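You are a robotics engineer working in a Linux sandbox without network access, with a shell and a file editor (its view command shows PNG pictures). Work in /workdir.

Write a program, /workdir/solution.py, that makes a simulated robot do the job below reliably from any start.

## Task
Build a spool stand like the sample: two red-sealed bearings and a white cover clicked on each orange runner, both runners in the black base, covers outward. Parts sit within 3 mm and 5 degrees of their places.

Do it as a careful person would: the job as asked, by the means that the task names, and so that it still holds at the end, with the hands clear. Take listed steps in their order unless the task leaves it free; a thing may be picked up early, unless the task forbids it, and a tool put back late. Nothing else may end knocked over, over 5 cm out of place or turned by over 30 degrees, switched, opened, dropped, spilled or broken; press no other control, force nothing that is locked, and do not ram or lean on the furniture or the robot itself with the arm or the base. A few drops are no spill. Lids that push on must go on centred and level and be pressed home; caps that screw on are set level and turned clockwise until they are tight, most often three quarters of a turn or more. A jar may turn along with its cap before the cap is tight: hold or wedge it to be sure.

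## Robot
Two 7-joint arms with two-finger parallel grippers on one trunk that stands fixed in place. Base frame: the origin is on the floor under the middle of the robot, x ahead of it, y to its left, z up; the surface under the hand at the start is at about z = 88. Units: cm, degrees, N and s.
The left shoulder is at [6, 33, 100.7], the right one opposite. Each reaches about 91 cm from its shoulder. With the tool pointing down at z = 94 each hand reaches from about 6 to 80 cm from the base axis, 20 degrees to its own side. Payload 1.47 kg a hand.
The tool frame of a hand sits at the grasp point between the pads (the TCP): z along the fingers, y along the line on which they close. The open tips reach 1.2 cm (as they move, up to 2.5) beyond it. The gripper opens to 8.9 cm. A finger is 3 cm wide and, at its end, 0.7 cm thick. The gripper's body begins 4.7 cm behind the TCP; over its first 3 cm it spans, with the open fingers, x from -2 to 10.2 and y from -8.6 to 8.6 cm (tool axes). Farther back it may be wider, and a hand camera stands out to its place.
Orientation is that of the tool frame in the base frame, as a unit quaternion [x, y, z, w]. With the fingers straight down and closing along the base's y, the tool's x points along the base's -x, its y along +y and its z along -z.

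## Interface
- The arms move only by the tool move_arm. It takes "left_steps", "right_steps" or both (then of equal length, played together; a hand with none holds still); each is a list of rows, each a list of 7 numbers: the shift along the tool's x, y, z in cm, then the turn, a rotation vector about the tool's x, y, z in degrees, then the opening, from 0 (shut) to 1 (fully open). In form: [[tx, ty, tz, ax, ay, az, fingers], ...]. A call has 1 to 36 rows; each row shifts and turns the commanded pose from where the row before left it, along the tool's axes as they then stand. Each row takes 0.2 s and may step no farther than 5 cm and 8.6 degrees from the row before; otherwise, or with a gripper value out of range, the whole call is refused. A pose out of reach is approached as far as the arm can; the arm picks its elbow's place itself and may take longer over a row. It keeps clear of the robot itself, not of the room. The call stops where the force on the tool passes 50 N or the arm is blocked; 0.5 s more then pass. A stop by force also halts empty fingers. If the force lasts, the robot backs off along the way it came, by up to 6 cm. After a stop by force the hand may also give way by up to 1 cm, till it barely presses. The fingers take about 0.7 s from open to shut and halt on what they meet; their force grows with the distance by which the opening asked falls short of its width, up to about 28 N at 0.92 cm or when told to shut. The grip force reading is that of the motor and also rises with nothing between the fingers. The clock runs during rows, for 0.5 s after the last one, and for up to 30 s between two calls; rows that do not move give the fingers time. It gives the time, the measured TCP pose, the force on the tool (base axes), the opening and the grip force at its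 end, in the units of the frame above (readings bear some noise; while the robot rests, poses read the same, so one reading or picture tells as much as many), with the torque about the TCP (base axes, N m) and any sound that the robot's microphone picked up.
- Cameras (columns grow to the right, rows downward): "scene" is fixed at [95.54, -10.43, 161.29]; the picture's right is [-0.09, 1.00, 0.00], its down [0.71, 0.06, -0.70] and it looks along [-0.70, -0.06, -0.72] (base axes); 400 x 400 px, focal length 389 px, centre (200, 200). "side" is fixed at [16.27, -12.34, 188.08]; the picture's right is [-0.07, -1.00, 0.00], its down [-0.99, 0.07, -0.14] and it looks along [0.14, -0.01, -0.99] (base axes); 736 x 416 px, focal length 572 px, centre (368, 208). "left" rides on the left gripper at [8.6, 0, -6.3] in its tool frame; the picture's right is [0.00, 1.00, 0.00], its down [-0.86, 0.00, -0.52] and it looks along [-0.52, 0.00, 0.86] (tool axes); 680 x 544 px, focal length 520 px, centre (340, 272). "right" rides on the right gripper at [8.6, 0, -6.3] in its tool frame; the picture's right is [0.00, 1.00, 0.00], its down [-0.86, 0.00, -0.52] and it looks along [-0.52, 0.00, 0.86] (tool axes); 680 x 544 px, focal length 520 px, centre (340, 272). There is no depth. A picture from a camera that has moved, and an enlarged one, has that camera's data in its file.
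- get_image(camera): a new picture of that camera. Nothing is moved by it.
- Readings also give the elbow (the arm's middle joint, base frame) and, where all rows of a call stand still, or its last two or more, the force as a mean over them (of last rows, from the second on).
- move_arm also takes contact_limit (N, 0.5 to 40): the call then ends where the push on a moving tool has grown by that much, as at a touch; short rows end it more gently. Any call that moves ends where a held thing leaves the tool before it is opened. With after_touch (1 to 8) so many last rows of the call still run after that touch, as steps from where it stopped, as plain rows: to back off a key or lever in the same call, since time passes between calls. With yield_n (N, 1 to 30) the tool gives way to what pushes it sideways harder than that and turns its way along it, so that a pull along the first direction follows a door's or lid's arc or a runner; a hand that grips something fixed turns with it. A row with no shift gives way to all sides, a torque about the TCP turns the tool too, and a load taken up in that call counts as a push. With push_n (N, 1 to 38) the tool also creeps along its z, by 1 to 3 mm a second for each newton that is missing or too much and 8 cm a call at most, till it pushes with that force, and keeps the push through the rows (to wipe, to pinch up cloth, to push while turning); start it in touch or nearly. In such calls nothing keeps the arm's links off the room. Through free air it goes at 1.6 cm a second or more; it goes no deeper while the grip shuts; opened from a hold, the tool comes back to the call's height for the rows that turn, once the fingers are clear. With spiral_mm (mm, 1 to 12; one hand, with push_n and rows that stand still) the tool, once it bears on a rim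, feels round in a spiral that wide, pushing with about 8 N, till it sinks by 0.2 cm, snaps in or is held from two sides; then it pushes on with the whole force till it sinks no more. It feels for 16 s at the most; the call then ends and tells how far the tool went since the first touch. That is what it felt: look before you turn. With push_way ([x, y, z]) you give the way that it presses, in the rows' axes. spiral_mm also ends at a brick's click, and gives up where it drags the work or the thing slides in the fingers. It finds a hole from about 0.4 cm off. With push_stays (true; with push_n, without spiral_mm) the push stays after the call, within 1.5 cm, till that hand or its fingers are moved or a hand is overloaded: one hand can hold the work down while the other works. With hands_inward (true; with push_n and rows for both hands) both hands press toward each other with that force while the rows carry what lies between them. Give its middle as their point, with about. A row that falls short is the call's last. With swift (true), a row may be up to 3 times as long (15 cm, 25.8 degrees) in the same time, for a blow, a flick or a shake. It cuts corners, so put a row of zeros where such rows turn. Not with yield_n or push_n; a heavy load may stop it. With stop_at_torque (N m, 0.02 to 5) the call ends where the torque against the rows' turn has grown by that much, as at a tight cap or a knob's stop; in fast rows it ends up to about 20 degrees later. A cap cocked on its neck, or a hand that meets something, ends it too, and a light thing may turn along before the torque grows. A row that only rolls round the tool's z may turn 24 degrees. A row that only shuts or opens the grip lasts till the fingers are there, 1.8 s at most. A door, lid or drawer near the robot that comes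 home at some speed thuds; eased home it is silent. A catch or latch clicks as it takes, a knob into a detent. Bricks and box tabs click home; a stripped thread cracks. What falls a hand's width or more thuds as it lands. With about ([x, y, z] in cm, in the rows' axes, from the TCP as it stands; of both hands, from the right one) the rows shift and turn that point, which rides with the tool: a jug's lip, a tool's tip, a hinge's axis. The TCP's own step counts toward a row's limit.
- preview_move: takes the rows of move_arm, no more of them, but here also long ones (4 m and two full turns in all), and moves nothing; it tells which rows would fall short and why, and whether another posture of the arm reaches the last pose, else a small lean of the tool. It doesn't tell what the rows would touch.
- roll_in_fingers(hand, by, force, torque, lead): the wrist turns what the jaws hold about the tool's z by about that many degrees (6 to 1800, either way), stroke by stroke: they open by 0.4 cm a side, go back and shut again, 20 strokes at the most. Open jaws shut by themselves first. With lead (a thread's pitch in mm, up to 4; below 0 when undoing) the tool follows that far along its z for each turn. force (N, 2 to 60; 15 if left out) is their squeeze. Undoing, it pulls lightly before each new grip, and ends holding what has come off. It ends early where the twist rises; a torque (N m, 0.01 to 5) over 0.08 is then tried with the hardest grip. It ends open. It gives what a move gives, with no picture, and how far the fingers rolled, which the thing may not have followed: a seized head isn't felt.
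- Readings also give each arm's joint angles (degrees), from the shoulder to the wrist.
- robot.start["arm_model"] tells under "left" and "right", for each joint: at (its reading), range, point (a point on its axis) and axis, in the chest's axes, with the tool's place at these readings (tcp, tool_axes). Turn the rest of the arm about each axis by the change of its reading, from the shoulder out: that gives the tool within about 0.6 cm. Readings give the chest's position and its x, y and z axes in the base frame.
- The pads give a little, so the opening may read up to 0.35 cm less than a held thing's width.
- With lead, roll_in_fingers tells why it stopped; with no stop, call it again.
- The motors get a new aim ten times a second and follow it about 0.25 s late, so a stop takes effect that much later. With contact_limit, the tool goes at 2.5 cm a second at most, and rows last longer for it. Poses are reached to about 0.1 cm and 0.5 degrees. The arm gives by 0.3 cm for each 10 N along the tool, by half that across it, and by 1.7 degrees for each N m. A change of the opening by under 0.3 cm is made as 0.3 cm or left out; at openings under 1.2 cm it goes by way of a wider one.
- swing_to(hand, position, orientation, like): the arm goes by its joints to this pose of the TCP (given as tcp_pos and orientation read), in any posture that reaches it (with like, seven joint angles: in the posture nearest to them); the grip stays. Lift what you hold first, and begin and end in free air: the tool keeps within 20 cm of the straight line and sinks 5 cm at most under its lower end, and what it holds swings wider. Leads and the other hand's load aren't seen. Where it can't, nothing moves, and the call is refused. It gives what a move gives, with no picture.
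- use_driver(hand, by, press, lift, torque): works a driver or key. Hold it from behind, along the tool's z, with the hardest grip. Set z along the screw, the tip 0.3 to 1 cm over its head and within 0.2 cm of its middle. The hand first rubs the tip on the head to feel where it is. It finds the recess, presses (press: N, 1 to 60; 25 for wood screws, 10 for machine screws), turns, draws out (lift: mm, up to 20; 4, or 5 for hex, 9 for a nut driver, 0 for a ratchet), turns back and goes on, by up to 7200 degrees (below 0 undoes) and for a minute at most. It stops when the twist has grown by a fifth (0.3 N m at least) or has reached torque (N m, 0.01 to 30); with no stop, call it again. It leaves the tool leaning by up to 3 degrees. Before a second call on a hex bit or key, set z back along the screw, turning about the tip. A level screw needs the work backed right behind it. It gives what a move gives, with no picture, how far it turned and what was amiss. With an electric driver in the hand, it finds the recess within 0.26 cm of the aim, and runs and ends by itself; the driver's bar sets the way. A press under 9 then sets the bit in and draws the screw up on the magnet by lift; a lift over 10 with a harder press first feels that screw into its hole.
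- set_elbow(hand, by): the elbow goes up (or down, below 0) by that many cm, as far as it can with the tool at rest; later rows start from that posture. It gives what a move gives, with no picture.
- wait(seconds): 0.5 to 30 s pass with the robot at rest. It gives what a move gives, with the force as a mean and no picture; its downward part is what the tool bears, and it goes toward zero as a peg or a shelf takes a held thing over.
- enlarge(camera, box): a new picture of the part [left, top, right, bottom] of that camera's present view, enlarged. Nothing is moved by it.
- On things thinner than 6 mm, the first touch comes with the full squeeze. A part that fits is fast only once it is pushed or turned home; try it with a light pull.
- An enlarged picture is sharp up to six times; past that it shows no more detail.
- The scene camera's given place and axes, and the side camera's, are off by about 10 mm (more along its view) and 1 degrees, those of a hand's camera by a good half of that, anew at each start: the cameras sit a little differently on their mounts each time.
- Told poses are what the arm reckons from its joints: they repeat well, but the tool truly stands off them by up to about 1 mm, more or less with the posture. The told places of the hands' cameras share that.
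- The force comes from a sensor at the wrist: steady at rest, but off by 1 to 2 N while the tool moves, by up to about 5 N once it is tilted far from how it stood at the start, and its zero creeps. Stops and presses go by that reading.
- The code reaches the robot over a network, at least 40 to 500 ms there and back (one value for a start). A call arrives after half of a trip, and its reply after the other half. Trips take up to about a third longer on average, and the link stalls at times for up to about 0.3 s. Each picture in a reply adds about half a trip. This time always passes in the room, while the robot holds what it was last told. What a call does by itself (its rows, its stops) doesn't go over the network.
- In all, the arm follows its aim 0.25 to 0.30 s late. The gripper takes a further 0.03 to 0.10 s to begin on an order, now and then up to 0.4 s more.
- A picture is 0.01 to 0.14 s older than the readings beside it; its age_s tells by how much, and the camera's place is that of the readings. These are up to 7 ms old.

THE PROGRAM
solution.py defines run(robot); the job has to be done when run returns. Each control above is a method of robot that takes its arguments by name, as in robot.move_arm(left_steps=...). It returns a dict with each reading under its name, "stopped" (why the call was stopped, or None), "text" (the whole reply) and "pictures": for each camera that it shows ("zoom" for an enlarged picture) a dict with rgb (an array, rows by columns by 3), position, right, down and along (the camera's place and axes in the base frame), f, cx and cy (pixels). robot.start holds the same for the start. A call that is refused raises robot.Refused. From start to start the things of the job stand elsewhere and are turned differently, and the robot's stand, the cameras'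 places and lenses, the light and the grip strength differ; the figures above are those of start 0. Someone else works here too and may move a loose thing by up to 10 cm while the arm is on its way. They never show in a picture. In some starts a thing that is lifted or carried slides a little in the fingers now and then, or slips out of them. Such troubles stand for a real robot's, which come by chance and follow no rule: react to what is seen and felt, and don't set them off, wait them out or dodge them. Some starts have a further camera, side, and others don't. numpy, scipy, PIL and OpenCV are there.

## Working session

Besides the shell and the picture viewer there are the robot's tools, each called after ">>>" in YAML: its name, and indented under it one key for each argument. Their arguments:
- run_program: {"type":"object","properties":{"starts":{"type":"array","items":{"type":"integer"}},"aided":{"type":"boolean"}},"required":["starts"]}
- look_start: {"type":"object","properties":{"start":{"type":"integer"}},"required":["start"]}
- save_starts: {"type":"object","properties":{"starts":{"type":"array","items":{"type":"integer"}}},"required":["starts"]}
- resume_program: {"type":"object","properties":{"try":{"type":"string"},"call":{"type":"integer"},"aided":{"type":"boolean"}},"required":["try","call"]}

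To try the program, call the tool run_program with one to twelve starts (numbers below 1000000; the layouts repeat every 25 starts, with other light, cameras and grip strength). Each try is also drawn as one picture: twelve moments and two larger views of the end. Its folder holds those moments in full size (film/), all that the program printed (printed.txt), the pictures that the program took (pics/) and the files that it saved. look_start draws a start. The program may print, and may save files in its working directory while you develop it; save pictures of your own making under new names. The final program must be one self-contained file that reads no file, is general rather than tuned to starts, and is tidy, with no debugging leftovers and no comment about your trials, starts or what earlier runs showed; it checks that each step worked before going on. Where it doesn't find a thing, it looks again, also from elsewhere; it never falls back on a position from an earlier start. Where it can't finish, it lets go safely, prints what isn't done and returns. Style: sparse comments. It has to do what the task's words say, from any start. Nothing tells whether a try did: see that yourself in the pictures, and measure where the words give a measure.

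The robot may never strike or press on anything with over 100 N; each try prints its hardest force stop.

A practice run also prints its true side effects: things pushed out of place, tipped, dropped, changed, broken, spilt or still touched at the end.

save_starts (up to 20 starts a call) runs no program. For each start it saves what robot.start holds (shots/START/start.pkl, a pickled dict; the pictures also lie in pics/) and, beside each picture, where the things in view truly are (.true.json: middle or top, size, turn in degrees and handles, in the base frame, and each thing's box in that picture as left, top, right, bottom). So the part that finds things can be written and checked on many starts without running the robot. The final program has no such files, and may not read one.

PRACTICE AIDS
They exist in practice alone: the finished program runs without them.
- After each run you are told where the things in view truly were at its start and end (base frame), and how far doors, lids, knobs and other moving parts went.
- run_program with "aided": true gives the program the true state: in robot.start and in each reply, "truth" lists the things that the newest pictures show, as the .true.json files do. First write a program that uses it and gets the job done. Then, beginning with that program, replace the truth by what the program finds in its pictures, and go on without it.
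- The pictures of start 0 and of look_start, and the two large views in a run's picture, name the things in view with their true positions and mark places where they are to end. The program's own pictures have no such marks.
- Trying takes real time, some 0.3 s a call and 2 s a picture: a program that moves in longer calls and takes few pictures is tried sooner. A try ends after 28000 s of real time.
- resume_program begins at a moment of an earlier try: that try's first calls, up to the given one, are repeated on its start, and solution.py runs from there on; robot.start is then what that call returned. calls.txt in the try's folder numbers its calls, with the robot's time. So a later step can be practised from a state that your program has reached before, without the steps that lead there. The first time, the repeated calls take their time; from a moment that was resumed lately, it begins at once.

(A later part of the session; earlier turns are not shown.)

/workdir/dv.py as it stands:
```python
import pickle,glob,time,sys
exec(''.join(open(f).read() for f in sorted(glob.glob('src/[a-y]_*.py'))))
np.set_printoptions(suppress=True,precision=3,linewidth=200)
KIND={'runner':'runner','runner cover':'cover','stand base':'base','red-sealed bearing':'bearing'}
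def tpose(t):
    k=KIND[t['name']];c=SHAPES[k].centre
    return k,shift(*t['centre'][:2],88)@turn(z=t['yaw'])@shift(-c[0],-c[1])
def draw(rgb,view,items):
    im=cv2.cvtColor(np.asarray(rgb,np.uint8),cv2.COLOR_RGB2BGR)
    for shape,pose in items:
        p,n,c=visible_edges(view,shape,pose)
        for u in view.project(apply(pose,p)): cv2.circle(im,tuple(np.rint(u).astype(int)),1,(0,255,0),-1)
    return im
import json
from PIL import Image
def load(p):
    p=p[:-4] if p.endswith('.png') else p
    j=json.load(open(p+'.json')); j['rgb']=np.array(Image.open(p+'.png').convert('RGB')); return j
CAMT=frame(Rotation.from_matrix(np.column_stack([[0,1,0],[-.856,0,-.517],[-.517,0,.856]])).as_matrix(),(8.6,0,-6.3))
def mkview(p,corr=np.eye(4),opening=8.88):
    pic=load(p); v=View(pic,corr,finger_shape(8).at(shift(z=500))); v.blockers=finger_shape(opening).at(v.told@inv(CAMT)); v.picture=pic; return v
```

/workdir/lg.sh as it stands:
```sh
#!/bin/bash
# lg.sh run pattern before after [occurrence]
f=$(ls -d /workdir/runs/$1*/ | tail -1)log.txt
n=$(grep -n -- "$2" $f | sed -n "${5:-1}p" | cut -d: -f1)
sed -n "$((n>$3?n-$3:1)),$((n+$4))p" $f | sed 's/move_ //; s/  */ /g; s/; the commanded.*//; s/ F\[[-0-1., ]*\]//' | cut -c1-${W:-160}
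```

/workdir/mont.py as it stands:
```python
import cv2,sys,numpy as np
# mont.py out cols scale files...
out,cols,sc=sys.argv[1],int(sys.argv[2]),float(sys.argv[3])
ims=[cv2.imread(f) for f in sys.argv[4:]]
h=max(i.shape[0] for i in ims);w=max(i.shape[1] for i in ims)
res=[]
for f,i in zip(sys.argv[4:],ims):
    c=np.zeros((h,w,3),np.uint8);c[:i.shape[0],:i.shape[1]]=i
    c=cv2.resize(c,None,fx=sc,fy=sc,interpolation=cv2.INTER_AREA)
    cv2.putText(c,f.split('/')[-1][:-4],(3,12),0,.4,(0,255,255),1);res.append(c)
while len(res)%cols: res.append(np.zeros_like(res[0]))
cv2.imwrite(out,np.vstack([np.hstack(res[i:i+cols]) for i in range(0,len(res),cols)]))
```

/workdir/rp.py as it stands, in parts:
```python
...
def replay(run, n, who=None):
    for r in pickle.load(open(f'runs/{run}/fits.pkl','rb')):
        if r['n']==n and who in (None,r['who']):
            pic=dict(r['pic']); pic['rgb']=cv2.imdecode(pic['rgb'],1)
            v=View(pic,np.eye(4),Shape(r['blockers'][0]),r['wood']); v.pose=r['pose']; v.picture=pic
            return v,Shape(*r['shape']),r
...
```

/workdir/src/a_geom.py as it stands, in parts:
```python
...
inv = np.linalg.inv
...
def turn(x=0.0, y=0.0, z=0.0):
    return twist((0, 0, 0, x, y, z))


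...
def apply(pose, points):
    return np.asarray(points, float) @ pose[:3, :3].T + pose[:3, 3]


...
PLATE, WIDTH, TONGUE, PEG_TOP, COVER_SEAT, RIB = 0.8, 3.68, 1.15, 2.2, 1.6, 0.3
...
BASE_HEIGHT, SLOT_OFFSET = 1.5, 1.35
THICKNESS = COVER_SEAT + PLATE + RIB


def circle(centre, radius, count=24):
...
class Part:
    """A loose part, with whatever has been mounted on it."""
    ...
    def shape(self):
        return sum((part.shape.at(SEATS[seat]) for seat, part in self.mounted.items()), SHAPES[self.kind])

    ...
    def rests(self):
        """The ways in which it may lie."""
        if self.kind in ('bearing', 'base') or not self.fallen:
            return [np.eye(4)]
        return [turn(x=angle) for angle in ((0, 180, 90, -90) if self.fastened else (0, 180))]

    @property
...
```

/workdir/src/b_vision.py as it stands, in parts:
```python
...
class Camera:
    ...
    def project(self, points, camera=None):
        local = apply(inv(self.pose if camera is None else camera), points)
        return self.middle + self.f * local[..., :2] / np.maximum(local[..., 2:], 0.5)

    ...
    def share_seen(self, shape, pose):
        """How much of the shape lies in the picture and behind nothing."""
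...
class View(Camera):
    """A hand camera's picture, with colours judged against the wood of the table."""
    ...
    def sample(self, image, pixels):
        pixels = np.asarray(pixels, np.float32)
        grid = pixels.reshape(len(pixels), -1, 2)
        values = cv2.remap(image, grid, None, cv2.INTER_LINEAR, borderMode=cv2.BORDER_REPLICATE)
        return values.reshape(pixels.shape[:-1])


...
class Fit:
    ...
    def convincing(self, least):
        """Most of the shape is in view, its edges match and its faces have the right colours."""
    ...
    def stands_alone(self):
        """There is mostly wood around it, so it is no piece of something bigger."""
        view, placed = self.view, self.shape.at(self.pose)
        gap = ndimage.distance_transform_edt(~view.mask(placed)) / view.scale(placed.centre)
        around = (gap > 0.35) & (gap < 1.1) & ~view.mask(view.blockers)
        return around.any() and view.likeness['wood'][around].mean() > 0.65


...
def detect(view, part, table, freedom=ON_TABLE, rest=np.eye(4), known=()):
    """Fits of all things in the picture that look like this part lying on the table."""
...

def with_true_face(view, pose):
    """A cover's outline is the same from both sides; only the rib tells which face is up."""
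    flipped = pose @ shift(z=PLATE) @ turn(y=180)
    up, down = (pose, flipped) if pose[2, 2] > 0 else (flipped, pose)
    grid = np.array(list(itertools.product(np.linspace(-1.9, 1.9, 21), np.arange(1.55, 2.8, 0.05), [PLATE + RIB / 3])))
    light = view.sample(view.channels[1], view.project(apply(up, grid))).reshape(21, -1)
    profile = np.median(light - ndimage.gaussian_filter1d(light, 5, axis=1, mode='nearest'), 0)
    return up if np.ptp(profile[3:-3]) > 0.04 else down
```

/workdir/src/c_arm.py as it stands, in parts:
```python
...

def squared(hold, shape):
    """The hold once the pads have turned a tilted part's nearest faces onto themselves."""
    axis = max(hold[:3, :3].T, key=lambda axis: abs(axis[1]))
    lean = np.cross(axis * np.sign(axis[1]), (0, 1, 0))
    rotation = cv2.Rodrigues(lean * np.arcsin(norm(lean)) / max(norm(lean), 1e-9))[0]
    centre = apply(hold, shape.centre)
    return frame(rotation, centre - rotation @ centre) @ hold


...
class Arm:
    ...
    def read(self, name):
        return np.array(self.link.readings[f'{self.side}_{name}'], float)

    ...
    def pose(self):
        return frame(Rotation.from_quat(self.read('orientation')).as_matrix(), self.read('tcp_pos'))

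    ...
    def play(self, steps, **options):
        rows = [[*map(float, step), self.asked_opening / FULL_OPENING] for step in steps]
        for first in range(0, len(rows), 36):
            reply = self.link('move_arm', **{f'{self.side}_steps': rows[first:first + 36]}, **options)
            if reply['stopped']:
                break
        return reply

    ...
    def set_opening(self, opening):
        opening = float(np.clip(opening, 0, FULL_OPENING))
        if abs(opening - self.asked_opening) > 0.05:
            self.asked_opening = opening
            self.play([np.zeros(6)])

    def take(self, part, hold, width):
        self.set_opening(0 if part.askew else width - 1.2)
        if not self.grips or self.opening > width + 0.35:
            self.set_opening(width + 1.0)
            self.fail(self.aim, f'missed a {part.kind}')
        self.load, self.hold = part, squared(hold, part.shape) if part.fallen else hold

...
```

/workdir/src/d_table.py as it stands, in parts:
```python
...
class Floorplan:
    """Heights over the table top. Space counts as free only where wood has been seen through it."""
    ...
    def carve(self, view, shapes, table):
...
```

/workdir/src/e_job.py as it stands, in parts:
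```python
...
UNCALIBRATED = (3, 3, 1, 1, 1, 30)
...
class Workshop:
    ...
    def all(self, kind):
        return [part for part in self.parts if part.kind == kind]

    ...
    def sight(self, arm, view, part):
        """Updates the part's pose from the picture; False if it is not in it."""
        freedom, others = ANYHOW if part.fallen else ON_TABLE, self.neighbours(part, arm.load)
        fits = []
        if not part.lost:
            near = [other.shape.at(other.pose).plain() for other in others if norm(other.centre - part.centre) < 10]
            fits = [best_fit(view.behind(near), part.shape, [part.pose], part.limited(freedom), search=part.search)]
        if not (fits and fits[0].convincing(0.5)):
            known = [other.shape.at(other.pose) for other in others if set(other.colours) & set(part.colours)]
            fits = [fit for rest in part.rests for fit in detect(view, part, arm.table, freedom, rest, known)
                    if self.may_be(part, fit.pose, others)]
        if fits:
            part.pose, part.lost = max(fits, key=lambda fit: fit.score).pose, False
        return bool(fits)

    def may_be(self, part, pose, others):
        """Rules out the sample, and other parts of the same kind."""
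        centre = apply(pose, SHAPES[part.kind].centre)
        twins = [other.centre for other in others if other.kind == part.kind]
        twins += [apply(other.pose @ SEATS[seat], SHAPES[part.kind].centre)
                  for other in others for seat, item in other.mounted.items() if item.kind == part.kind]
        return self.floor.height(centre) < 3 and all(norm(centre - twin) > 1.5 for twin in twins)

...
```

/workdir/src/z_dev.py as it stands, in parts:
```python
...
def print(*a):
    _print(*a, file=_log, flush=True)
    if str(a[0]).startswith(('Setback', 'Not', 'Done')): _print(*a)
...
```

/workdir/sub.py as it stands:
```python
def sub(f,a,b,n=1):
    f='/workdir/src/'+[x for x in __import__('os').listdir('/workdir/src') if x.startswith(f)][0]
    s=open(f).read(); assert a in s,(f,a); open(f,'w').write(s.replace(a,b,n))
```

View /workdir/runs/018_start1021/film.png

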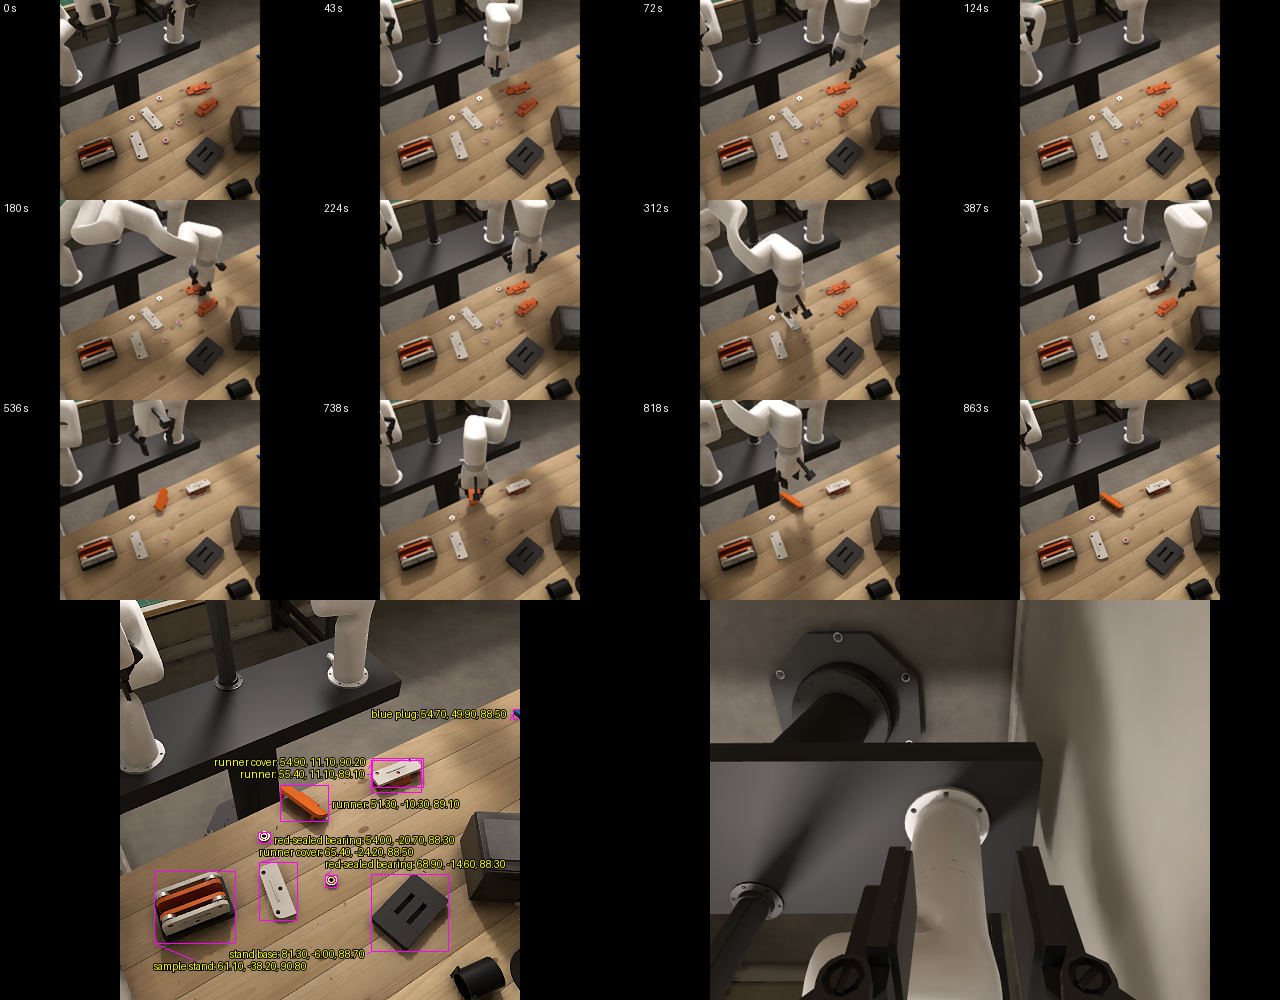

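```bash
cd /workdir && sed -n '248,324p' runs/018_start1021/log.txt | sed 's/move_ //; s/  */ /g; s/ j7=.*e[-0-9]*,[0-9]*//' | cut -c1-130; ls runs/018_start1021/*.jpg | wc -l
```

```text
> pick L runner(63.96,7.77,88.00 y-79.7 t0.0) grip(w4.83 lean0 x-0.0)
 #209 370.1 l (29.90,34.92,113.95 y0.2 t179.7) F[-0.4, -0.1, -0.2] w5.95 
 #210 371.1 r (54.20,11.18,100.89 y-4.9 t179.7) F[-0.5, 0.0, -0.1] w0.0 
 #211 373.8 swing r (54.17,11.18,100.94 y-4.9 t179.7) F[-0.6, 0.4, 0.2] w0.0 
 #212 376.1 r (42.11,-11.94,107.42 y-2.6 t179.8) F[-0.7, 0.3, 0.2] w0.0 
 #213 380.6 swing r (42.15,-11.91,107.44 y-2.6 t179.8) F[-0.5, -0.1, 0.1] w0.0 
 #214 382.9 r (29.97,-35.02,114.01 y0.1 t179.6) F[-0.9, 0.0, 0.3] w0.0 
 #215 386.9 l (65.02,9.25,100.05 y-79.6 t179.7) F[-0.4, 0.3, 0.1] w5.95 
 fit#216 sight (63.46,7.96,88.02 y-80.0 t0.0) d[-0.28 -0.46 0.02][ 0. 0. -0.3] s0.92 n204
 #217 388.2 l (65.01,9.26,100.04 y-79.6 t179.7) F[-0.3, 0.2, 0.1] w5.95 
 #218 389.4 l (64.75,8.19,95.41 y-80.0 t179.8) F[-0.1, -0.6, 0.1] w5.95 
 #219 392.5 l (64.71,8.21,90.31 y-80.0 t179.8) F[-0.4, 0.1, 0.1] w5.95 7 
 #220 393.8 l (64.71,8.22,90.35 y-80.0 t179.6) F[-0.8, 0.0, 1.0] w4.84 
 #221 395.1 l (64.73,8.24,92.85 y-80.0 t179.6) F[-0.4, 0.1, -0.1] w4.84 
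> put_down L (53.76,-2.23,88.00 y-79.7 t0.0)
 #222 395.8 l (64.71,8.24,93.05 y-80.0 t179.6) F[-0.2, 0.2, -0.1] w3.56 stopped in row 1 (left hand): the held thing left the tool
Setback: a runner slipped out of the left hand.
 #223 396.9 l (64.72,8.26,94.95 y-80.0 t179.6) F[-0.2, 0.0, -0.1] w3.56 
> find runner(64.72,8.24,88.00 y-80.0 t0.0)
 #224 398.5 l (64.73,8.26,94.97 y-80.0 t179.6) F[-0.3, 0.1, 0.0] w8.83 
> search L runner(64.72,8.24,88.00 y-80.0 t0.0)
 #225 401.8 l (50.89,8.41,114.20 y-0.0 t149.0) F[-0.3, 0.6, -0.5] w8.83 
 #227 404.8 l (63.09,8.52,98.63 y-22.5 t180.0) F[-0.1, 0.2, -0.3] w8.83 
 fit#228 sight (63.23,7.90,88.85 y100.8 t177.0) d[-0. 0.25 -0.06][ 0.74 -0.29 -0.22] s0.88 n168
> turn_over runner(63.23,7.90,90.39 y100.8 t177.0)
> pick L runner(63.23,7.90,90.39 y100.8 t177.0) grip(w3.72 lean0 x4.2)
 #229 410.1 l (63.07,8.52,98.61 y-22.5 t180.0) F[-0.3, 0.2, -0.2] w5.95 
 #230 414.5 l (64.69,6.94,100.24 y100.9 t179.8) F[0.0, 0.0, 0.0] w5.95 
 fit#231 sight (63.13,7.91,88.83 y100.5 t179.0) d[ 0.04 -0.01 1.56][-2.11 -0.08 0.27] s0.90 n226
 #232 416.1 l (64.69,6.94,100.25 y100.9 t179.8) F[0.0, -0.1, 0.0] w4.84 
 #233 417.5 l (63.93,12.41,95.42 y100.5 t178.1) F[-0.5, -0.1, 0.1] w4.84 
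 #234 420.6 l (64.15,12.40,90.42 y100.6 t177.8) F[0.4, 0.2, 1.0] w4.84 7 
 #235 421.7 l (64.14,12.37,90.54 y100.6 t177.8) F[-1.1, -0.3, 2.6] w3.72 
 #236 423.0 l (64.15,12.41,92.85 y100.6 t177.7) F[-0.2, 0.1, -0.4] w3.72 
> hand_over L R (54.00,-4.00,95.50 y0.0 t135.0) (-0.70,4.85,0.40 y0.0 t90.0) 
 fit#237 <genexpr> (62.85,8.16,92.54 y102.0 t174.5) d[ 0.26 -0.19 0.07][ 0.88 -5.4 -1.63] s0.48 n42
 fit#237 <genexpr> (62.99,7.88,92.78 y100.1 t174.4) d[-0.04 -0.1 -0.17][-3.26 -1.25 0.33] s0.42 n36
 fit#237 measure_hold (63.20,7.95,91.03 y101.0 t179.7) d[0.78 0.06 1.58][ 2.32 0.14 -0.42] s0.78 n115
 #238 425.7 l (64.14,12.39,93.99 y100.6 t177.7) F[-0.4, -0.1, -0.3] w3.72 
 #239 429.7 l (58.16,-3.95,98.10 y0.0 t132.5) F[0.0, -0.6, 0.7] w3.72 
 fit#240 <genexpr> (53.81,-3.88,95.58 y-1.1 t135.1) d[-0.14 -0.07 -0.08][ 0.37 -1.33 0.56] s0.78 n99
 fit#240 <genexpr> (53.78,-3.94,95.55 y-0.8 t135.0) d[-0.18 -0.06 -0.02][ 0.27 -1.09 0.43] s0.79 n102
 #241 431.8 r (29.97,-35.01,114.01 y0.1 t179.8) F[-0.4, 0.1, 0.0] w2.79 
 #242 434.9 r (53.02,-13.30,104.34 y-0.8 t135.0) F[-0.2, -0.1, 0.5] w2.79 
 fit#243 <genexpr> (53.73,-4.02,95.50 y-0.3 t134.6) d[-0.07 0.03 0.09][-0.44 0.3 -0.39] s0.79 n103
 fit#243 <genexpr> (53.73,-4.01,95.50 y-0.5 t134.6) d[-0.07 0.03 0.08][-0.42 0.13 -0.33] s0.83 n105
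 fit#244 hand_over (53.84,-3.99,95.66 y0.2 t134.6) d[ 0.11 0.1 -0.12][ 0.02 0.87 -0.04] s0.50 n120
 #245 437.2 r (53.15,-10.87,101.96 y0.3 t135.5) F[0.2, -0.2, 0.4] w2.79 
 #246 439.9 r (53.16,-7.68,98.81 y0.3 t135.5) F[-0.5, 0.0, 0.2] w2.79 7 
 #247 441.0 r (53.16,-7.68,98.82 y-0.0 t135.5) F[-0.3, -0.2, 0.7] w0.81 
 #248 442.2 l (58.19,-3.98,98.11 y0.0 t132.5) F[0.4, -0.8, 0.9] w5.27 
 #249 444.1 l (58.15,1.95,103.46 y0.0 t132.5) F[0.1, -0.7, 0.6] w5.27 
 #250 447.5 l (30.06,35.05,113.98 y0.0 t179.7) F[-0.2, -0.3, -0.1] w5.27 
> put_aside R
> put_down R (52.97,-6.00,88.78 y89.9 t50.0)
 #251 451.9 r (50.15,-6.69,95.30 y89.6 t140.1) F[-0.7, 0.1, 0.0] w0.81 
 #252 455.7 r (50.17,-6.60,92.80 y89.6 t139.7) F[-1.3, 0.0, 0.6] w0.81 3 TOUCH 
 #253 456.8 r (50.12,-6.69,92.79 y90.0 t139.6) F[-0.8, 0.1, -0.1] w1.8 
 #254 458.1 r (47.57,-6.66,95.88 y90.0 t139.6) F[-0.9, 0.2, -0.2] w1.8 
> find runner(52.97,-6.00,88.78 y89.9 t50.0)
 #255 459.4 r (47.57,-6.66,95.89 y90.0 t139.6) F[-0.9, 0.3, 0.0] w8.87 
> search R runner(52.97,-6.00,88.78 y89.9 t50.0)
 #256 463.0 r (48.93,-6.06,114.14 y0.0 t149.1) F[-0.9, 0.2, 0.1] w8.87 
 #258 466.0 r (51.68,-6.59,101.17 y30.1 t179.8) F[-0.1, 0.1, 0.0] w8.87 
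 fit#259 sight (53.34,-5.89,88.73 y89.4 t34.4) d[0.07 0. 0.17][ 1.98 -1.62 0.72] s1.00 n160
> straighten runner(53.34,-5.89,88.73 y89.4 t34.4)
> pick L runner(53.34,-5.89,88.73 y89.4 t34.4) grip(w4.35 lean0 x0.0)
 #260 467.5 l (30.12,35.03,114.02 y-0.0 t179.8) F[-0.2, -0.1, 0.2] w6.01 
 #261 470.6 r (30.04,-34.97,113.98 y-0.0 t179.7) F[-0.5, 0.4, 0.2] w8.87 
 #262 474.6 l (52.96,-4.72,101.26 y-90.5 t179.8) F[0.1, 0.1, -0.3] w6.01 
 fit#263 sight (53.36,-5.96,88.50 y89.3 t36.9) d[-0.07 -0.15 -0.17][ 2.56 0.38 -0.38] s0.92 n304
 #264 476.1 l (52.96,-4.69,101.25 y-90.4 t179.8) F[0.0, -0.1, -0.4] w5.49 
 #265 477.2 l (52.87,-5.89,96.11 y-90.4 t177.3) F[-0.2, -0.1, 0.2] w5.49 
 #266 480.4 l (52.64,-5.87,90.99 y-90.9 t177.0) F[-0.3, -0.1, 0.2] w5.49 7 
 #267 481.5 l (52.90,-5.99,91.99 y-90.8 t178.0) F[-0.7, -0.4, 1.2] w2.33 stopped in row 1 (left hand): the force on the tool passe
 #268 482.9 l (52.82,-5.97,94.45 y-90.8 t178.1) F[-0.4, -0.2, -0.8] w2.33 
> put_aside L
60
```

```bash
cd /workdir && cat rp.py; cd runs/018_start1021 && ls *.jpg | tr '\n' ' ' | cut -c1-900; python3 ../../mont.py ../../v/m.png 4 0.55 fit0228.jpg fit0231.jpg fit0237.jpg fit0244.jpg fit0259.jpg fit0263.jpg $(ls fit03*.jpg | sed -n '2p;5p;8p;9p;10p;11p')
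```

```text
from dv import *
def replay(run, n, who=None):
    for r in pickle.load(open(f'runs/{run}/fits.pkl','rb')):
        if r['n']==n and who in (None,r['who']):
            pic=dict(r['pic']); pic['rgb']=cv2.imdecode(pic['rgb'],1)
            v=View(pic,np.eye(4),Shape(r['blockers'][0]),r['wood']); v.pose=r['pose']; v.picture=pic
            return v,Shape(*r['shape']),r
def show(v,fit,box,k=3):
    im=cv2.cvtColor(np.asarray(v.picture['rgb'],np.uint8),cv2.COLOR_RGB2BGR)
    im=cv2.resize(np.uint8(255*(im[box[1]:box[3],box[0]:box[2]]/255.)**0.7),None,fx=k,fy=k,interpolation=cv2.INTER_CUBIC)
    P=lambda u: tuple(int(x) for x in np.rint((u-box[:2]+0.5)*k-0.5))
    for u in v.project(apply(fit.pose,visible_edges(v,fit.shape,fit.pose)[0])): cv2.circle(im,P(u),1,(255,0,0),-1)
    if fit.count:
        for u in fit.targets: cv2.circle(im,P(u),1,(0,255,0),-1)
    return im
fit0076.jpg fit0089.jpg fit0092.jpg fit0099.jpg fit0100.jpg fit0102.jpg fit0113.jpg fit0116.jpg fit0123.jpg fit0124.jpg fit0126.jpg fit0131.jpg fit0132.jpg fit0134.jpg fit0140.jpg fit0144.jpg fit0151.jpg fit0152.jpg fit0154.jpg fit0160.jpg fit0163.jpg fit0177.jpg fit0180.jpg fit0188.jpg fit0189.jpg fit0191.jpg fit0197.jpg fit0199.jpg fit0208.jpg fit0216.jpg fit0228.jpg fit0231.jpg fit0237.jpg fit0240.jpg fit0243.jpg fit0244.jpg fit0259.jpg fit0263.jpg fit0279.jpg fit0283.jpg fit0300.jpg fit0304.jpg fit0321.jpg fit0325.jpg fit0341.jpg fit0346.jpg fit0359.jpg fit0363.jpg fit0378.jpg fit0382.jpg fit0398.jpg fit0402.jpg fit0418.jpg fit0421.jpg fit0437.jpg fit0440.jpg fit0456.jpg fit0459.jpg fit0475.jpg fit0478.jpg 
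```

View /workdir/v/m.png

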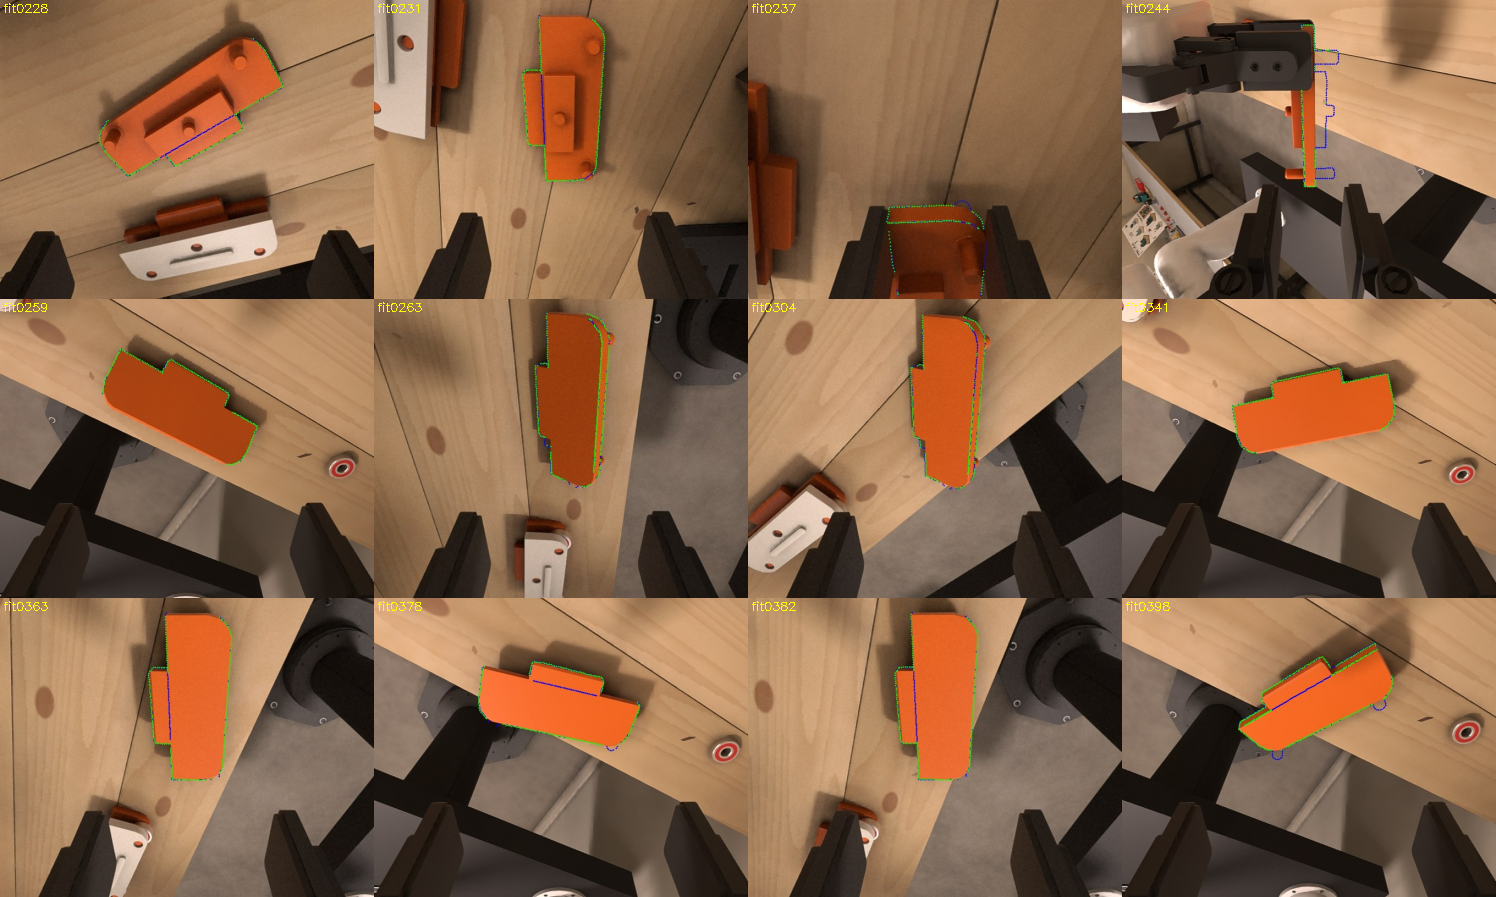

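```bash
cd /workdir && python3 - <<'E'
from sub import sub
sub('b','''def wood_tone(tones, expected):
    """The table's colour in this picture; with none expected, the table has to fill most of it."""
    if expected is None:
        expected = np.median(tones[tones[:, 2] > np.percentile(tones[:, 2], 90) - 0.7], 0)
    woody = np.all(abs(tones - expected)[:, :2] < (0.13, 0.14), 1)
    return np.median(tones[woody], 0) if woody.mean() > 0.12 else expected
''','''def smoothed(picture):
    return cv2.GaussianBlur(np.asarray(picture['rgb'], np.float32), (0, 0), 0.8) + 6


def tones_of(rgb):
    """Red against green, green against blue, and brightness, all as logarithms."""
    return np.log(rgb) @ np.float32([[1, 0, 0], [-1, 1, 1], [0, -1, 0]])


def wood_tone(pictures):
    """The warmest colour that fills a good share of the pictures."""
    tones = np.concatenate([tones_of(smoothed(picture)[::4, ::4]) for picture in pictures])
    warmth = tones[..., :2].sum(-1)
    low, high = np.percentile(warmth, (75, 90))
    return np.median(tones[(warmth > low) & (warmth < high)], 0)
''')
sub('b','''blockers, wood=None):''','''blockers, wood):''')
sub('b','''        rgb = cv2.GaussianBlur(np.asarray(picture['rgb'], np.float32), (0, 0), 0.8)
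        red, green, blue = cv2.split(rgb + 6)
        tones = np.dstack([np.log(red / green), np.log(green / blue), np.log(green)])
        self.wood = wood_tone(tones[::3, ::3].reshape(-1, 3), wood)
''','''        rgb = smoothed(picture)
        tones, (red, green, blue) = tones_of(rgb), cv2.split(rgb)
        woody = np.all(abs(tones - wood)[..., :2] < (0.11, 0.12), -1)
        self.wood = np.median(tones[woody][::7], 0) if woody.mean() > 0.12 else wood
''')
sub('e','''        for arm, picture, fingers in self.surveys:
            view = View(picture, arm.correction, fingers)
''','''        for arm in self.arms:
            arm.wood = wood_tone(picture for owner, picture, _ in self.surveys if owner is arm)
        for arm, picture, fingers in self.surveys:
            view = View(picture, arm.correction, fingers, arm.wood)
''')
sub('e','''        view = View(picture, arm.correction, blockers, arm.wood)
        arm.wood = view.wood
        return view
''','''        view = View(picture, arm.correction, blockers, arm.wood)
        arm.wood = np.float32([*arm.wood[:2], view.wood[2]])
        return view
''')
E
sed -i 's/def mkview(p,corr=np.eye(4),opening=8.88):/def mkview(p,corr=np.eye(4),opening=8.88,wood=None):/; s/v=View(pic,corr,finger_shape(8).at(shift(z=500)))/v=View(pic,corr,finger_shape(8).at(shift(z=500)),wood_tone([pic]) if wood is None else wood)/' dv.py
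cat > t13.py <<'E'
from dv import *
import re
for d in sorted(glob.glob('runs/01[5-8]_*')):
    out=[]
    for first in (1,3):
        F=Floorplan(); W=[]
        for side in ('left','right'):
            ps=sorted(glob.glob(f'{d}/pics/*_{side}.png'))[:first]
            w=wood_tone([load(p) for p in ps]); 
            for p in ps:
                v=mkview(p,wood=w); F.carve(v,[],88)
            W.append(np.r_[w,v.wood[:2]-w[:2]].round(2))
        out.append(F.edge)
    print(d[5:],int(d.split('start')[1])%25,out,re.findall('edge (\S+)',open(d+'/log.txt').read())[-1],*W,flush=True)
E
python3 t13.py 2>&1 | grep -v Warn
```

```text
  print(d[5:],int(d.split('start')[1])%25,out,re.findall('edge (\S+)',open(d+'/log.txt').read())[-1],*W,flush=True)
015_start0 0 [np.float64(31.0), np.float64(23.0)] 23.0 [ 0.2   0.28  4.62 -0.02 -0.02] [ 0.19  0.29  4.58 -0.02 -0.02]
015_start12 12 [np.float64(44.0), np.float64(44.0)] 44.0 [ 0.14  0.21  4.89 -0.02 -0.03] [ 0.16  0.27  4.83 -0.02 -0.02]
015_start13 13 [np.float64(44.0), np.float64(44.0)] 44.0 [ 0.18  0.26  4.71 -0.02 -0.03] [ 0.19  0.25  4.72 -0.02 -0.02]
015_start14 14 [np.float64(28.0), np.float64(28.0)] 28.0 [ 0.2   0.27  4.88 -0.02 -0.02] [ 0.17  0.25  4.68 -0.02 -0.03]
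015_start15 15 [np.float64(39.75), np.float64(40.0)] 39.0 [ 0.14  0.21  4.85 -0.02 -0.03] [ 0.09  0.18  4.68 -0.01 -0.02]
015_start17 17 [np.float64(28.0), np.float64(28.0)] 28.0 [ 0.14  0.2   4.91 -0.01 -0.02] [ 0.18  0.23  4.74 -0.02 -0.02]
015_start18 18 [np.float64(28.0), np.float64(28.0)] 28.0 [ 0.23  0.34  4.9  -0.02 -0.02] [ 0.21  0.36  4.67 -0.02 -0.02]
015_start19 19 [np.float64(28.0), np.float64(27.0)] 27.0 [ 0.22  0.3   4.88 -0.02 -0.02] [ 0.19  0.3   4.75 -0.02 -0.03]
015_start20 20 [np.float64(39.0), np.float64(39.0)] 39.0 [ 0.2   0.22  4.69 -0.02 -0.03] [ 0.19  0.23  4.56 -0.01 -0.02]
015_start22 22 [np.float64(36.0), np.float64(36.0)] 37.0 [ 0.19  0.26  4.66 -0.02 -0.03] [ 0.19  0.24  4.6  -0.01 -0.02]
015_start23 23 [np.float64(41.0), np.float64(41.0)] 42.0 [ 0.18  0.21  4.8  -0.02 -0.03] [ 0.13  0.2   4.63 -0.02 -0.02]
015_start24 24 [np.float64(43.0), np.float64(43.0)] 44.0 [ 0.21  0.28  4.77 -0.02 -0.03] [ 0.23  0.27  4.7  -0.01 -0.02]
016_start1001 1 [np.float64(44.0), np.float64(44.0)] 45.0 [ 0.22  0.28  4.81 -0.02 -0.02] [ 0.22  0.28  4.58 -0.01 -0.02]
016_start1002 2 [np.float64(29.0), np.float64(27.0)] 27.0 [ 0.15  0.24  4.76 -0.01 -0.02] [ 0.2   0.3   4.73 -0.02 -0.02]
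016_start1003 3 [np.float64(43.0), np.float64(43.0)] 43.0 [ 0.14  0.22  4.8  -0.02 -0.03] [ 0.19  0.27  4.78 -0.01 -0.02]
016_start1004 4 [np.float64(28.0), np.float64(28.0)] 28.0 [ 0.18  0.25  4.8  -0.01 -0.02] [ 0.14  0.25  4.48 -0.01 -0.02]
016_start1005 5 [np.float64(44.0), np.float64(44.0)] 44.0 [ 0.14  0.24  4.91 -0.02 -0.03] [ 0.17  0.26  4.8  -0.02 -0.02]
016_start1006 6 [np.float64(30.0), np.float64(28.0)] 28.0 [ 0.19  0.22  4.77 -0.01 -0.02] [ 0.15  0.19  4.59 -0.01 -0.02]
016_start1007 7 [np.float64(43.0), np.float64(43.0)] 44.0 [ 0.23  0.27  4.66 -0.02 -0.03] [ 0.21  0.29  4.64 -0.01 -0.03]
016_start1008 8 [np.float64(44.0), np.float64(44.0)] 44.0 [ 0.18  0.29  4.79 -0.02 -0.03] [ 0.2   0.34  4.7  -0.02 -0.02]
016_start1009 9 [np.float64(30.0), np.float64(27.0)] 27.0 [ 0.21  0.33  4.9  -0.02 -0.02] [ 0.18  0.28  4.55 -0.01 -0.03]
016_start1010 10 [np.float64(45.0), np.float64(45.0)] 44.0 [ 0.13  0.24  4.84 -0.02 -0.03] [ 0.18  0.25  4.79 -0.02 -0.03]
Traceback (most recent call last):
  File "/workdir/t13.py", line 9, in <module>
    w=wood_tone([load(p) for p in ps]);
  File "<string>", line 321, in wood_tone
ValueError: need at least one array to concatenate
```

```bash
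cd /workdir && python3 - <<'E'
from sub import sub
sub('e',"arm.wood = np.float32([*arm.wood[:2], view.wood[2]])","arm.wood = view.wood")
E
sed -i "s/runs\/01\[5-8\]_\*/runs\/018_*/; s/out.append(F.edge)/out.append(float(F.edge))/; s/'edge (/r'edge (/" t13.py; python3 t13.py; cd runs/015_start0; python3 ../../mont.py ../../v/m.png 3 0.6 floor.png $(ls pics/*right.png | sed -n '2p') $(ls pics/*left.png | sed -n '2p')
```

```text
018_start1002 2 [29.0, 27.0] 27.0 [ 0.15  0.24  4.77 -0.01 -0.02] [ 0.2   0.3   4.75 -0.02 -0.02]
018_start1009 9 [30.0, 27.0] 28.0 [ 0.21  0.33  4.9  -0.02 -0.02] [ 0.18  0.28  4.55 -0.01 -0.03]
018_start1011 11 [40.0, 40.0] 41.0 [ 0.13  0.2   4.63 -0.02 -0.03] [ 0.14  0.22  4.74 -0.01 -0.03]
018_start1012 12 [44.0, 44.0] 44.0 [ 0.14  0.21  4.85 -0.02 -0.03] [ 0.16  0.21  4.81 -0.02 -0.02]
018_start1013 13 [45.0, 45.0] 45.0 [ 0.14  0.26  4.74 -0.02 -0.03] [ 0.13  0.23  4.66 -0.01 -0.02]
018_start1014 14 [29.0, 27.0] 28.0 [ 0.19  0.28  4.8  -0.02 -0.03] [ 0.21  0.29  4.6  -0.02 -0.03]
018_start1015 15 [40.0, 40.0] 40.0 [ 0.11  0.21  4.89 -0.02 -0.03] [ 0.14  0.23  4.83 -0.01 -0.02]
018_start1016 16 [28.0, 27.25] 27.0 [-0.06  0.13  4.92 -0.01 -0.02] [ 0.15  0.25  4.72 -0.01 -0.02]
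018_start1020 20 [39.0, 39.0] 40.0 [ 0.16  0.28  4.82 -0.02 -0.03] [ 0.19  0.29  4.72 -0.02 -0.02]
018_start1021 21 [43.0, 43.0] 23.0 [ 0.26  0.34  4.78 -0.02 -0.01] [ 0.28  0.35  4.79 -0.01 -0.01]
018_start1022 22 [37.0, 37.0] 37.0 [ 0.17  0.28  4.65 -0.02 -0.03] [ 0.2   0.29  4.48 -0.02 -0.03]
018_start1023 23 [41.0, 41.0] 42.0 [ 0.18  0.27  4.9  -0.02 -0.03] [ 0.19  0.29  4.68 -0.02 -0.02]
```

View /workdir/v/m.png

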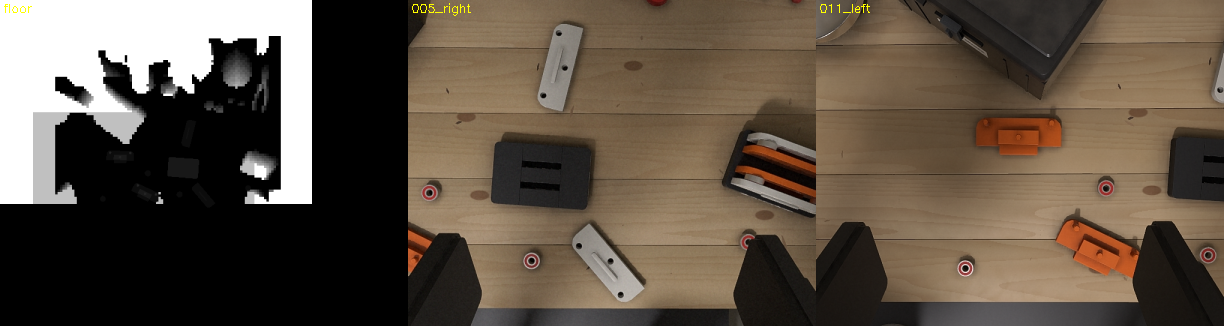

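```bash
cd /workdir && sed -i 's/View(pic,np.eye(4),Shape(r\[.blockers.\]\[0\]),r\[.wood.\])/View(pic,np.eye(4),Shape(r["blockers"][0]),r["wood"])/' rp.py && cat > t14.py <<'E'
from rp import *
def contrast(view,pose):
    grid=np.array(list(itertools.product(np.arange(-3.2,3.21,0.1),np.arange(0.7,2.91,0.1),[PLATE/2])))
    light=ndimage.gaussian_filter(view.sample(view.channels[0],view.project(apply(pose,grid))).reshape(65,-1),1,mode='nearest')
    d=light-ndimage.gaussian_filter(light,3,mode='nearest')
    return np.percentile(abs(d),90)
up,down=[],[]
for r in pickle.load(open('runs/018_start1021/fits.pkl','rb')):
    if r['who']=='sight' and r['n']>250:
        v,s,_=replay('018_start1021',r['n'],'sight'); down.append(contrast(v,r['out']))
print('down',np.round(down,4))
for p in sorted(glob.glob('runs/018_start1021/pics/*t.png'))[-60:]:
    v=mkview(p)
    if v.told[2,3]>125:
        for f in detect(v,Part('runner'),88,(3,3,1.5,10,10,30),turn(x=142)): print('far',p[-13:],round(contrast(v,f.pose),4),round(f.score,2),end='; ')
for d in sorted(glob.glob('runs/01[58]_*')):
    c=[]
    for side in ('left','right'):
        for p in sorted(glob.glob(f'{d}/pics/*_{side}.png'))[:6]:
            v=mkview(p)
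            for f in detect(v,Part('runner'),88,UNCALIBRATED):
                if v.share_seen(f.shape,f.pose)>0.9 and f.stands_alone(): c.append(contrast(v,f.pose))
    print(d[5:],len(c),np.round(sorted(c)[:3],4),np.round(np.median(c),3),flush=True)
E
python3 t14.py
```

```text
down [0.002 0.004 0.002 0.004 0.002 0.003 0.002 0.003 0.002 0.003 0.001 0.003 0.001 0.003 0.002 0.002 0.001 0.002 0.002 0.001 0.002 0.001 0.002 0.001]
015_start0 7 [0.149 0.163 0.209] 0.241
015_start12 10 [0.045 0.062 0.065] 0.152
015_start13 6 [0.034 0.047 0.091] 0.109
015_start14 11 [0.077 0.086 0.111] 0.164
015_start15 12 [0.055 0.064 0.072] 0.095
015_start17 7 [0.074 0.08  0.082] 0.152
015_start18 8 [0.067 0.07  0.071] 0.152
015_start19 7 [0.081 0.081 0.129] 0.184
015_start20 10 [0.06  0.068 0.076] 0.126
015_start22 10 [0.059 0.101 0.104] 0.159
015_start23 11 [0.05  0.051 0.06 ] 0.118
015_start24 10 [0.055 0.057 0.062] 0.14
018_start1002 9 [0.092 0.098 0.145] 0.19
018_start1009 7 [0.071 0.087 0.09 ] 0.165
018_start1011 8 [0.047 0.064 0.066] 0.094
018_start1012 10 [0.051 0.067 0.07 ] 0.145
018_start1013 8 [0.065 0.089 0.093] 0.116
018_start1014 12 [0.07  0.085 0.113] 0.178
018_start1015 14 [0.055 0.06  0.081] 0.11
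018_start1016 5 [0.06  0.066 0.068] 0.068
018_start1020 6 [0.073 0.086 0.086] 0.087
018_start1021 9 [0.056 0.057 0.062] 0.069
018_start1022 9 [0.056 0.124 0.13 ] 0.149
018_start1023 13 [0.047 0.052 0.058] 0.079
```

```bash
cd /workdir && python3 - <<'E'
from sub import sub
sub('a',"""        return [turn(x=angle) for angle in ((0, 180, 90, -90) if self.fastened else (0, 180))]
""","""        others = (90, -90) if self.fastened else (ON_PEG_AND_TONGUE,) if self.kind == 'runner' else ()
        return [turn(x=angle) for angle in (0, 180, *others)]
""")
sub('a',"THICKNESS = COVER_SEAT + PLATE + RIB\n","THICKNESS = COVER_SEAT + PLATE + RIB\nON_PEG_AND_TONGUE = 142\n")
sub('b','''def with_true_face(view, pose):''','''def shows_right_face(view, part, pose):
    """An open runner's outline fits from both sides, but only its back is smooth."""
    if part.kind != 'runner' or 'cover' in part.mounted or not part.fallen:
        return True
    grid = np.array(list(itertools.product(np.linspace(-3.2, 3.2, 65), np.linspace(0.7, 2.9, 23), [PLATE / 2])))
    light = view.sample(view.channels[0], view.project(apply(pose, grid))).reshape(65, -1)
    fine, coarse = (ndimage.gaussian_filter(light, blur, mode='nearest') for blur in (1, 3.2))
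    return (np.percentile(abs(fine - coarse), 90) > 0.015) == (apply(inv(pose), view.pose[:3, 3])[2] > 0)


def with_true_face(view, pose):''')
sub('e',"if not (fits and fits[0].convincing(0.5)):","if not (fits and fits[0].convincing(0.5) and shows_right_face(view, part, fits[0].pose)):")
sub('e',"if self.may_be(part, fit.pose, others)]","if self.may_be(part, fit.pose, others) and shows_right_face(view, part, fit.pose)]")
sub('c','''def squared(hold, shape):
    """The hold once the pads have turned a tilted part's nearest faces onto themselves."""
    axis = max(hold[:3, :3].T, key=lambda axis: abs(axis[1]))
''','''def squared(hold, part, opening):
    """The hold once the pads have turned a tilted part flat, or on edge."""
    on_edge = part.kind != 'bearing' and opening < THICKNESS + 0.4
    axis = hold[:3, 2] if on_edge else max(hold[:3, :2].T, key=lambda axis: abs(axis[1]))
''')
sub('c',"centre = apply(hold, shape.centre)","centre = apply(hold, part.shape.centre)")
sub('c','''        self.set_opening(0 if part.askew else width - 1.2)
''','''        if part.askew:
            self.asked_opening = 0.0
            self.play([np.zeros(6)] * 8, yield_n=6)
            self.aim, hold = self.pose, inv(self.pose) @ part.pose
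        else:
            self.set_opening(width - 1.2)
''')
sub('c',"squared(hold, part.shape) if part.fallen else hold","squared(hold, part, self.opening) if part.fallen else hold")
E
grep -n "force on the tool" runs/018_*/log.txt | sed 's/  */ /g' | cut -c1-150; W=140 ./lg.sh 018_start1022 "force on the tool" 9 5;  W=140 ./lg.sh 018_start1022 "made out in the fingers" 14 8
```

```text
runs/018_start1021/log.txt:322: #267 481.5 move_ l (52.90,-5.99,91.99 y-90.8 t178.0) F[-0.7, -0.4, 1.2] w2.33 j7=-47 e23,123 stopped in row 1 (left ha
runs/018_start1022/log.txt:350: #274 530.6 move_ r (52.08,8.29,93.08 y104.2 t179.1) F[-0.6, -0.8, 2.4] w0.0 j7=-56 e-22,123 24 stopped in row 5 (right
> click_cover runner(49.76,7.56,88.16 y-75.5 t0.0)
 #268 519.8 r (51.28,6.68,100.24 y104.8 t179.9) F[0.2, -0.2, 0.2] w4.39 j7=-59 e-23,125 
 fit#269 sight (49.75,7.58,88.17 y-75.5 t0.0) d[-0.02 -0.01 0.01][ 0. 0. -0.02] s0.90 n171
 sits axle 1 None s0.00 n0 d[-0. 0. 0.]0.0 s0.00 n0 d[-0. 0. 0.]0.0
 sits axle 2 None s0.00 n0 d[0. 0. 0.]0.0 s0.00 n0 d[0. 0. 0.]0.0
 #270 522.4 r (51.28,6.66,100.23 y104.3 t179.9) F[0.2, -0.3, 0.1] w0.0 j7=-58 e-23,125 
 #271 523.7 r (51.89,8.13,94.36 y104.3 t179.9) F[0.5, -0.2, 0.6] w0.0 j7=-57 e-22,123 
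 #272 526.8 r (51.89,8.13,93.20 y104.3 t179.9) F[-0.1, -0.3, 0.8] w0.0 j7=-56 e-22,123 4 TOUCH 
 #273 528.9 r (52.00,8.24,93.14 y104.2 t179.2) F[-0.9, -1.5, 13.8] w0.0 j7=-56 e-22,123 14 
 #274 530.6 r (52.08,8.29,93.08 y104.2 t179.1) F[-0.6, -0.8, 2.4] w0.0 j7=-56 e-22,123 24 stopped in row 5 (right hand): the force on the to
 #275 532.3 r (52.00,8.32,97.01 y104.2 t179.1) F[0.4, -0.1, -0.4] w0.0 j7=-57 e-22,124 
 #276 533.5 r (51.92,8.12,96.35 y104.7 t179.5) F[0.3, -0.1, 0.3] w0.0 j7=-57 e-22,123 
 #277 535.2 r (51.21,6.78,100.23 y104.7 t179.5) F[-0.1, -0.2, 0.1] w0.0 j7=-58 e-23,125 
 fit#278 sight (49.99,7.78,88.06 y-75.3 t0.0) d[-0.13 0.28 -0.1 ][0. 0. 0.19] s0.91 n177
> stand_up runner(44.21,0.98,88.00 y-56.6 t0.0)
 #82 188.5 r (41.00,10.64,95.89 y45.3 t179.9) F[0.1, 0.2, 0.2] w3.29 j7=10 e-24,127 
 fit#83 sight (41.68,11.58,88.05 y0.0 t0.0) d[-0.19 0.1 0.05][0. 0. 0.] s1.00 n107
 #84 190.2 r (41.70,11.60,95.58 y45.3 t179.8) w3.29 j7=10 e-23,126 
 #85 193.3 r (41.69,11.59,90.55 y44.9 t179.9) w3.29 j7=12 e-22,126 7 
 #86 194.6 r (41.68,11.59,90.55 y44.9 t179.9) F[0.1, 0.1, 0.2] w2.16 j7=12 e-22,126 
 #87 196.2 r (41.69,11.58,93.15 y44.9 t179.9) F[-0.2, 0.2, -0.2] w2.16 j7=11 e-22,126 
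> mount R runner(44.08,0.88,88.05 y-56.5 t0.0) axle 2 
 #88 197.4 r (41.69,11.58,93.93 y44.9 t179.9) F[0.1, 0.0, -0.3] w2.16 j7=11 e-22,126 
 #89 200.3 r (43.99,1.96,100.12 y-16.4 t179.7) F[0.2, 0.0, -0.1] w2.16 j7=60 e-27,129 
 fit#90 sight (44.10,0.90,88.00 y-56.6 t0.0) d[-0.01 0.03 -0.05][ 0. 0. -0.03] s0.96 n218
 sits axle 1 True s0.98 n92 d[-0. 0. -0.]0.1
 fit#91 <genexpr> (43.93,2.07,97.58 y-61.4 t0.4) d[-0.14 -0. -0.01][-0.35 0.13 0. ] s0.37 n64
 fit#91 <genexpr> (43.92,2.07,97.57 y-61.4 t0.4) d[-0.14 -0.01 -0.01][-0.38 0.16 0. ] s0.39 n67
 fit#91 measure_hold (43.86,2.10,97.51 y-61.4 t0.6) d[ 0.37 0.52 -0.07][-0.67 0.27 0. ] s0.39 n67
Setback: the bearing cannot be made out in the fingers.
> put_aside R
> put_down R (49.00,6.00,87.99 y-16.4 t0.0)
 #92 204.2 r (48.99,6.04,94.01 y28.1 t179.8) F[-0.1, -0.1, -0.2] w2.16 j7=18 e-24,126 
 #93 205.9 r (48.93,5.97,93.06 y28.6 t179.8) F[0.1, 0.1, -0.2] w2.16 j7=17 e-24,126 7 
 #94 209.9 r (48.98,6.03,90.56 y28.6 t179.7) F[0.3, 0.1, 0.4] w2.16 j7=18 e-23,125 3 TOUCH 
 #95 211.2 r (48.97,6.03,90.55 y28.6 t179.7) F[0.2, 0.0, 0.0] w3.17 j7=18 e-23,125 
 #96 212.7 r (48.99,5.98,94.51 y28.6 t179.7) F[0.0, -0.1, -0.2] w3.17 j7=17 e-24,126 
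> find bearing(49.00,6.00,87.99 y-16.4 t0.0)
```

```bash
cd /workdir && cat > t15.py <<'E'
from rp import *
import os
print([ (r['n'],r['who']) for r in pickle.load(open('runs/018_start1022/fits.pkl','rb'))][:3])
E
python3 t15.py; cd runs/018_start1022; python3 ../../mont.py ../../v/m.png 2 0.9 fit0090.jpg fit0091.jpg; grep -n "zoom" calls.txt | head -3; ls pics | grep zoom | head -20 | tr '\n' ' '
```

```text
[(245, 'sight'), (248, 'sight'), (248, 'sight')]
091_zoom.json 091_zoom.png 093_zoom.json 093_zoom.png 114_zoom.json 114_zoom.png 140_zoom.json 140_zoom.png 143_zoom.json 143_zoom.png 233_zoom.json 233_zoom.png 235_zoom.json 235_zoom.png 254_zoom.json 254_zoom.png 256_zoom.json 256_zoom.png 
```

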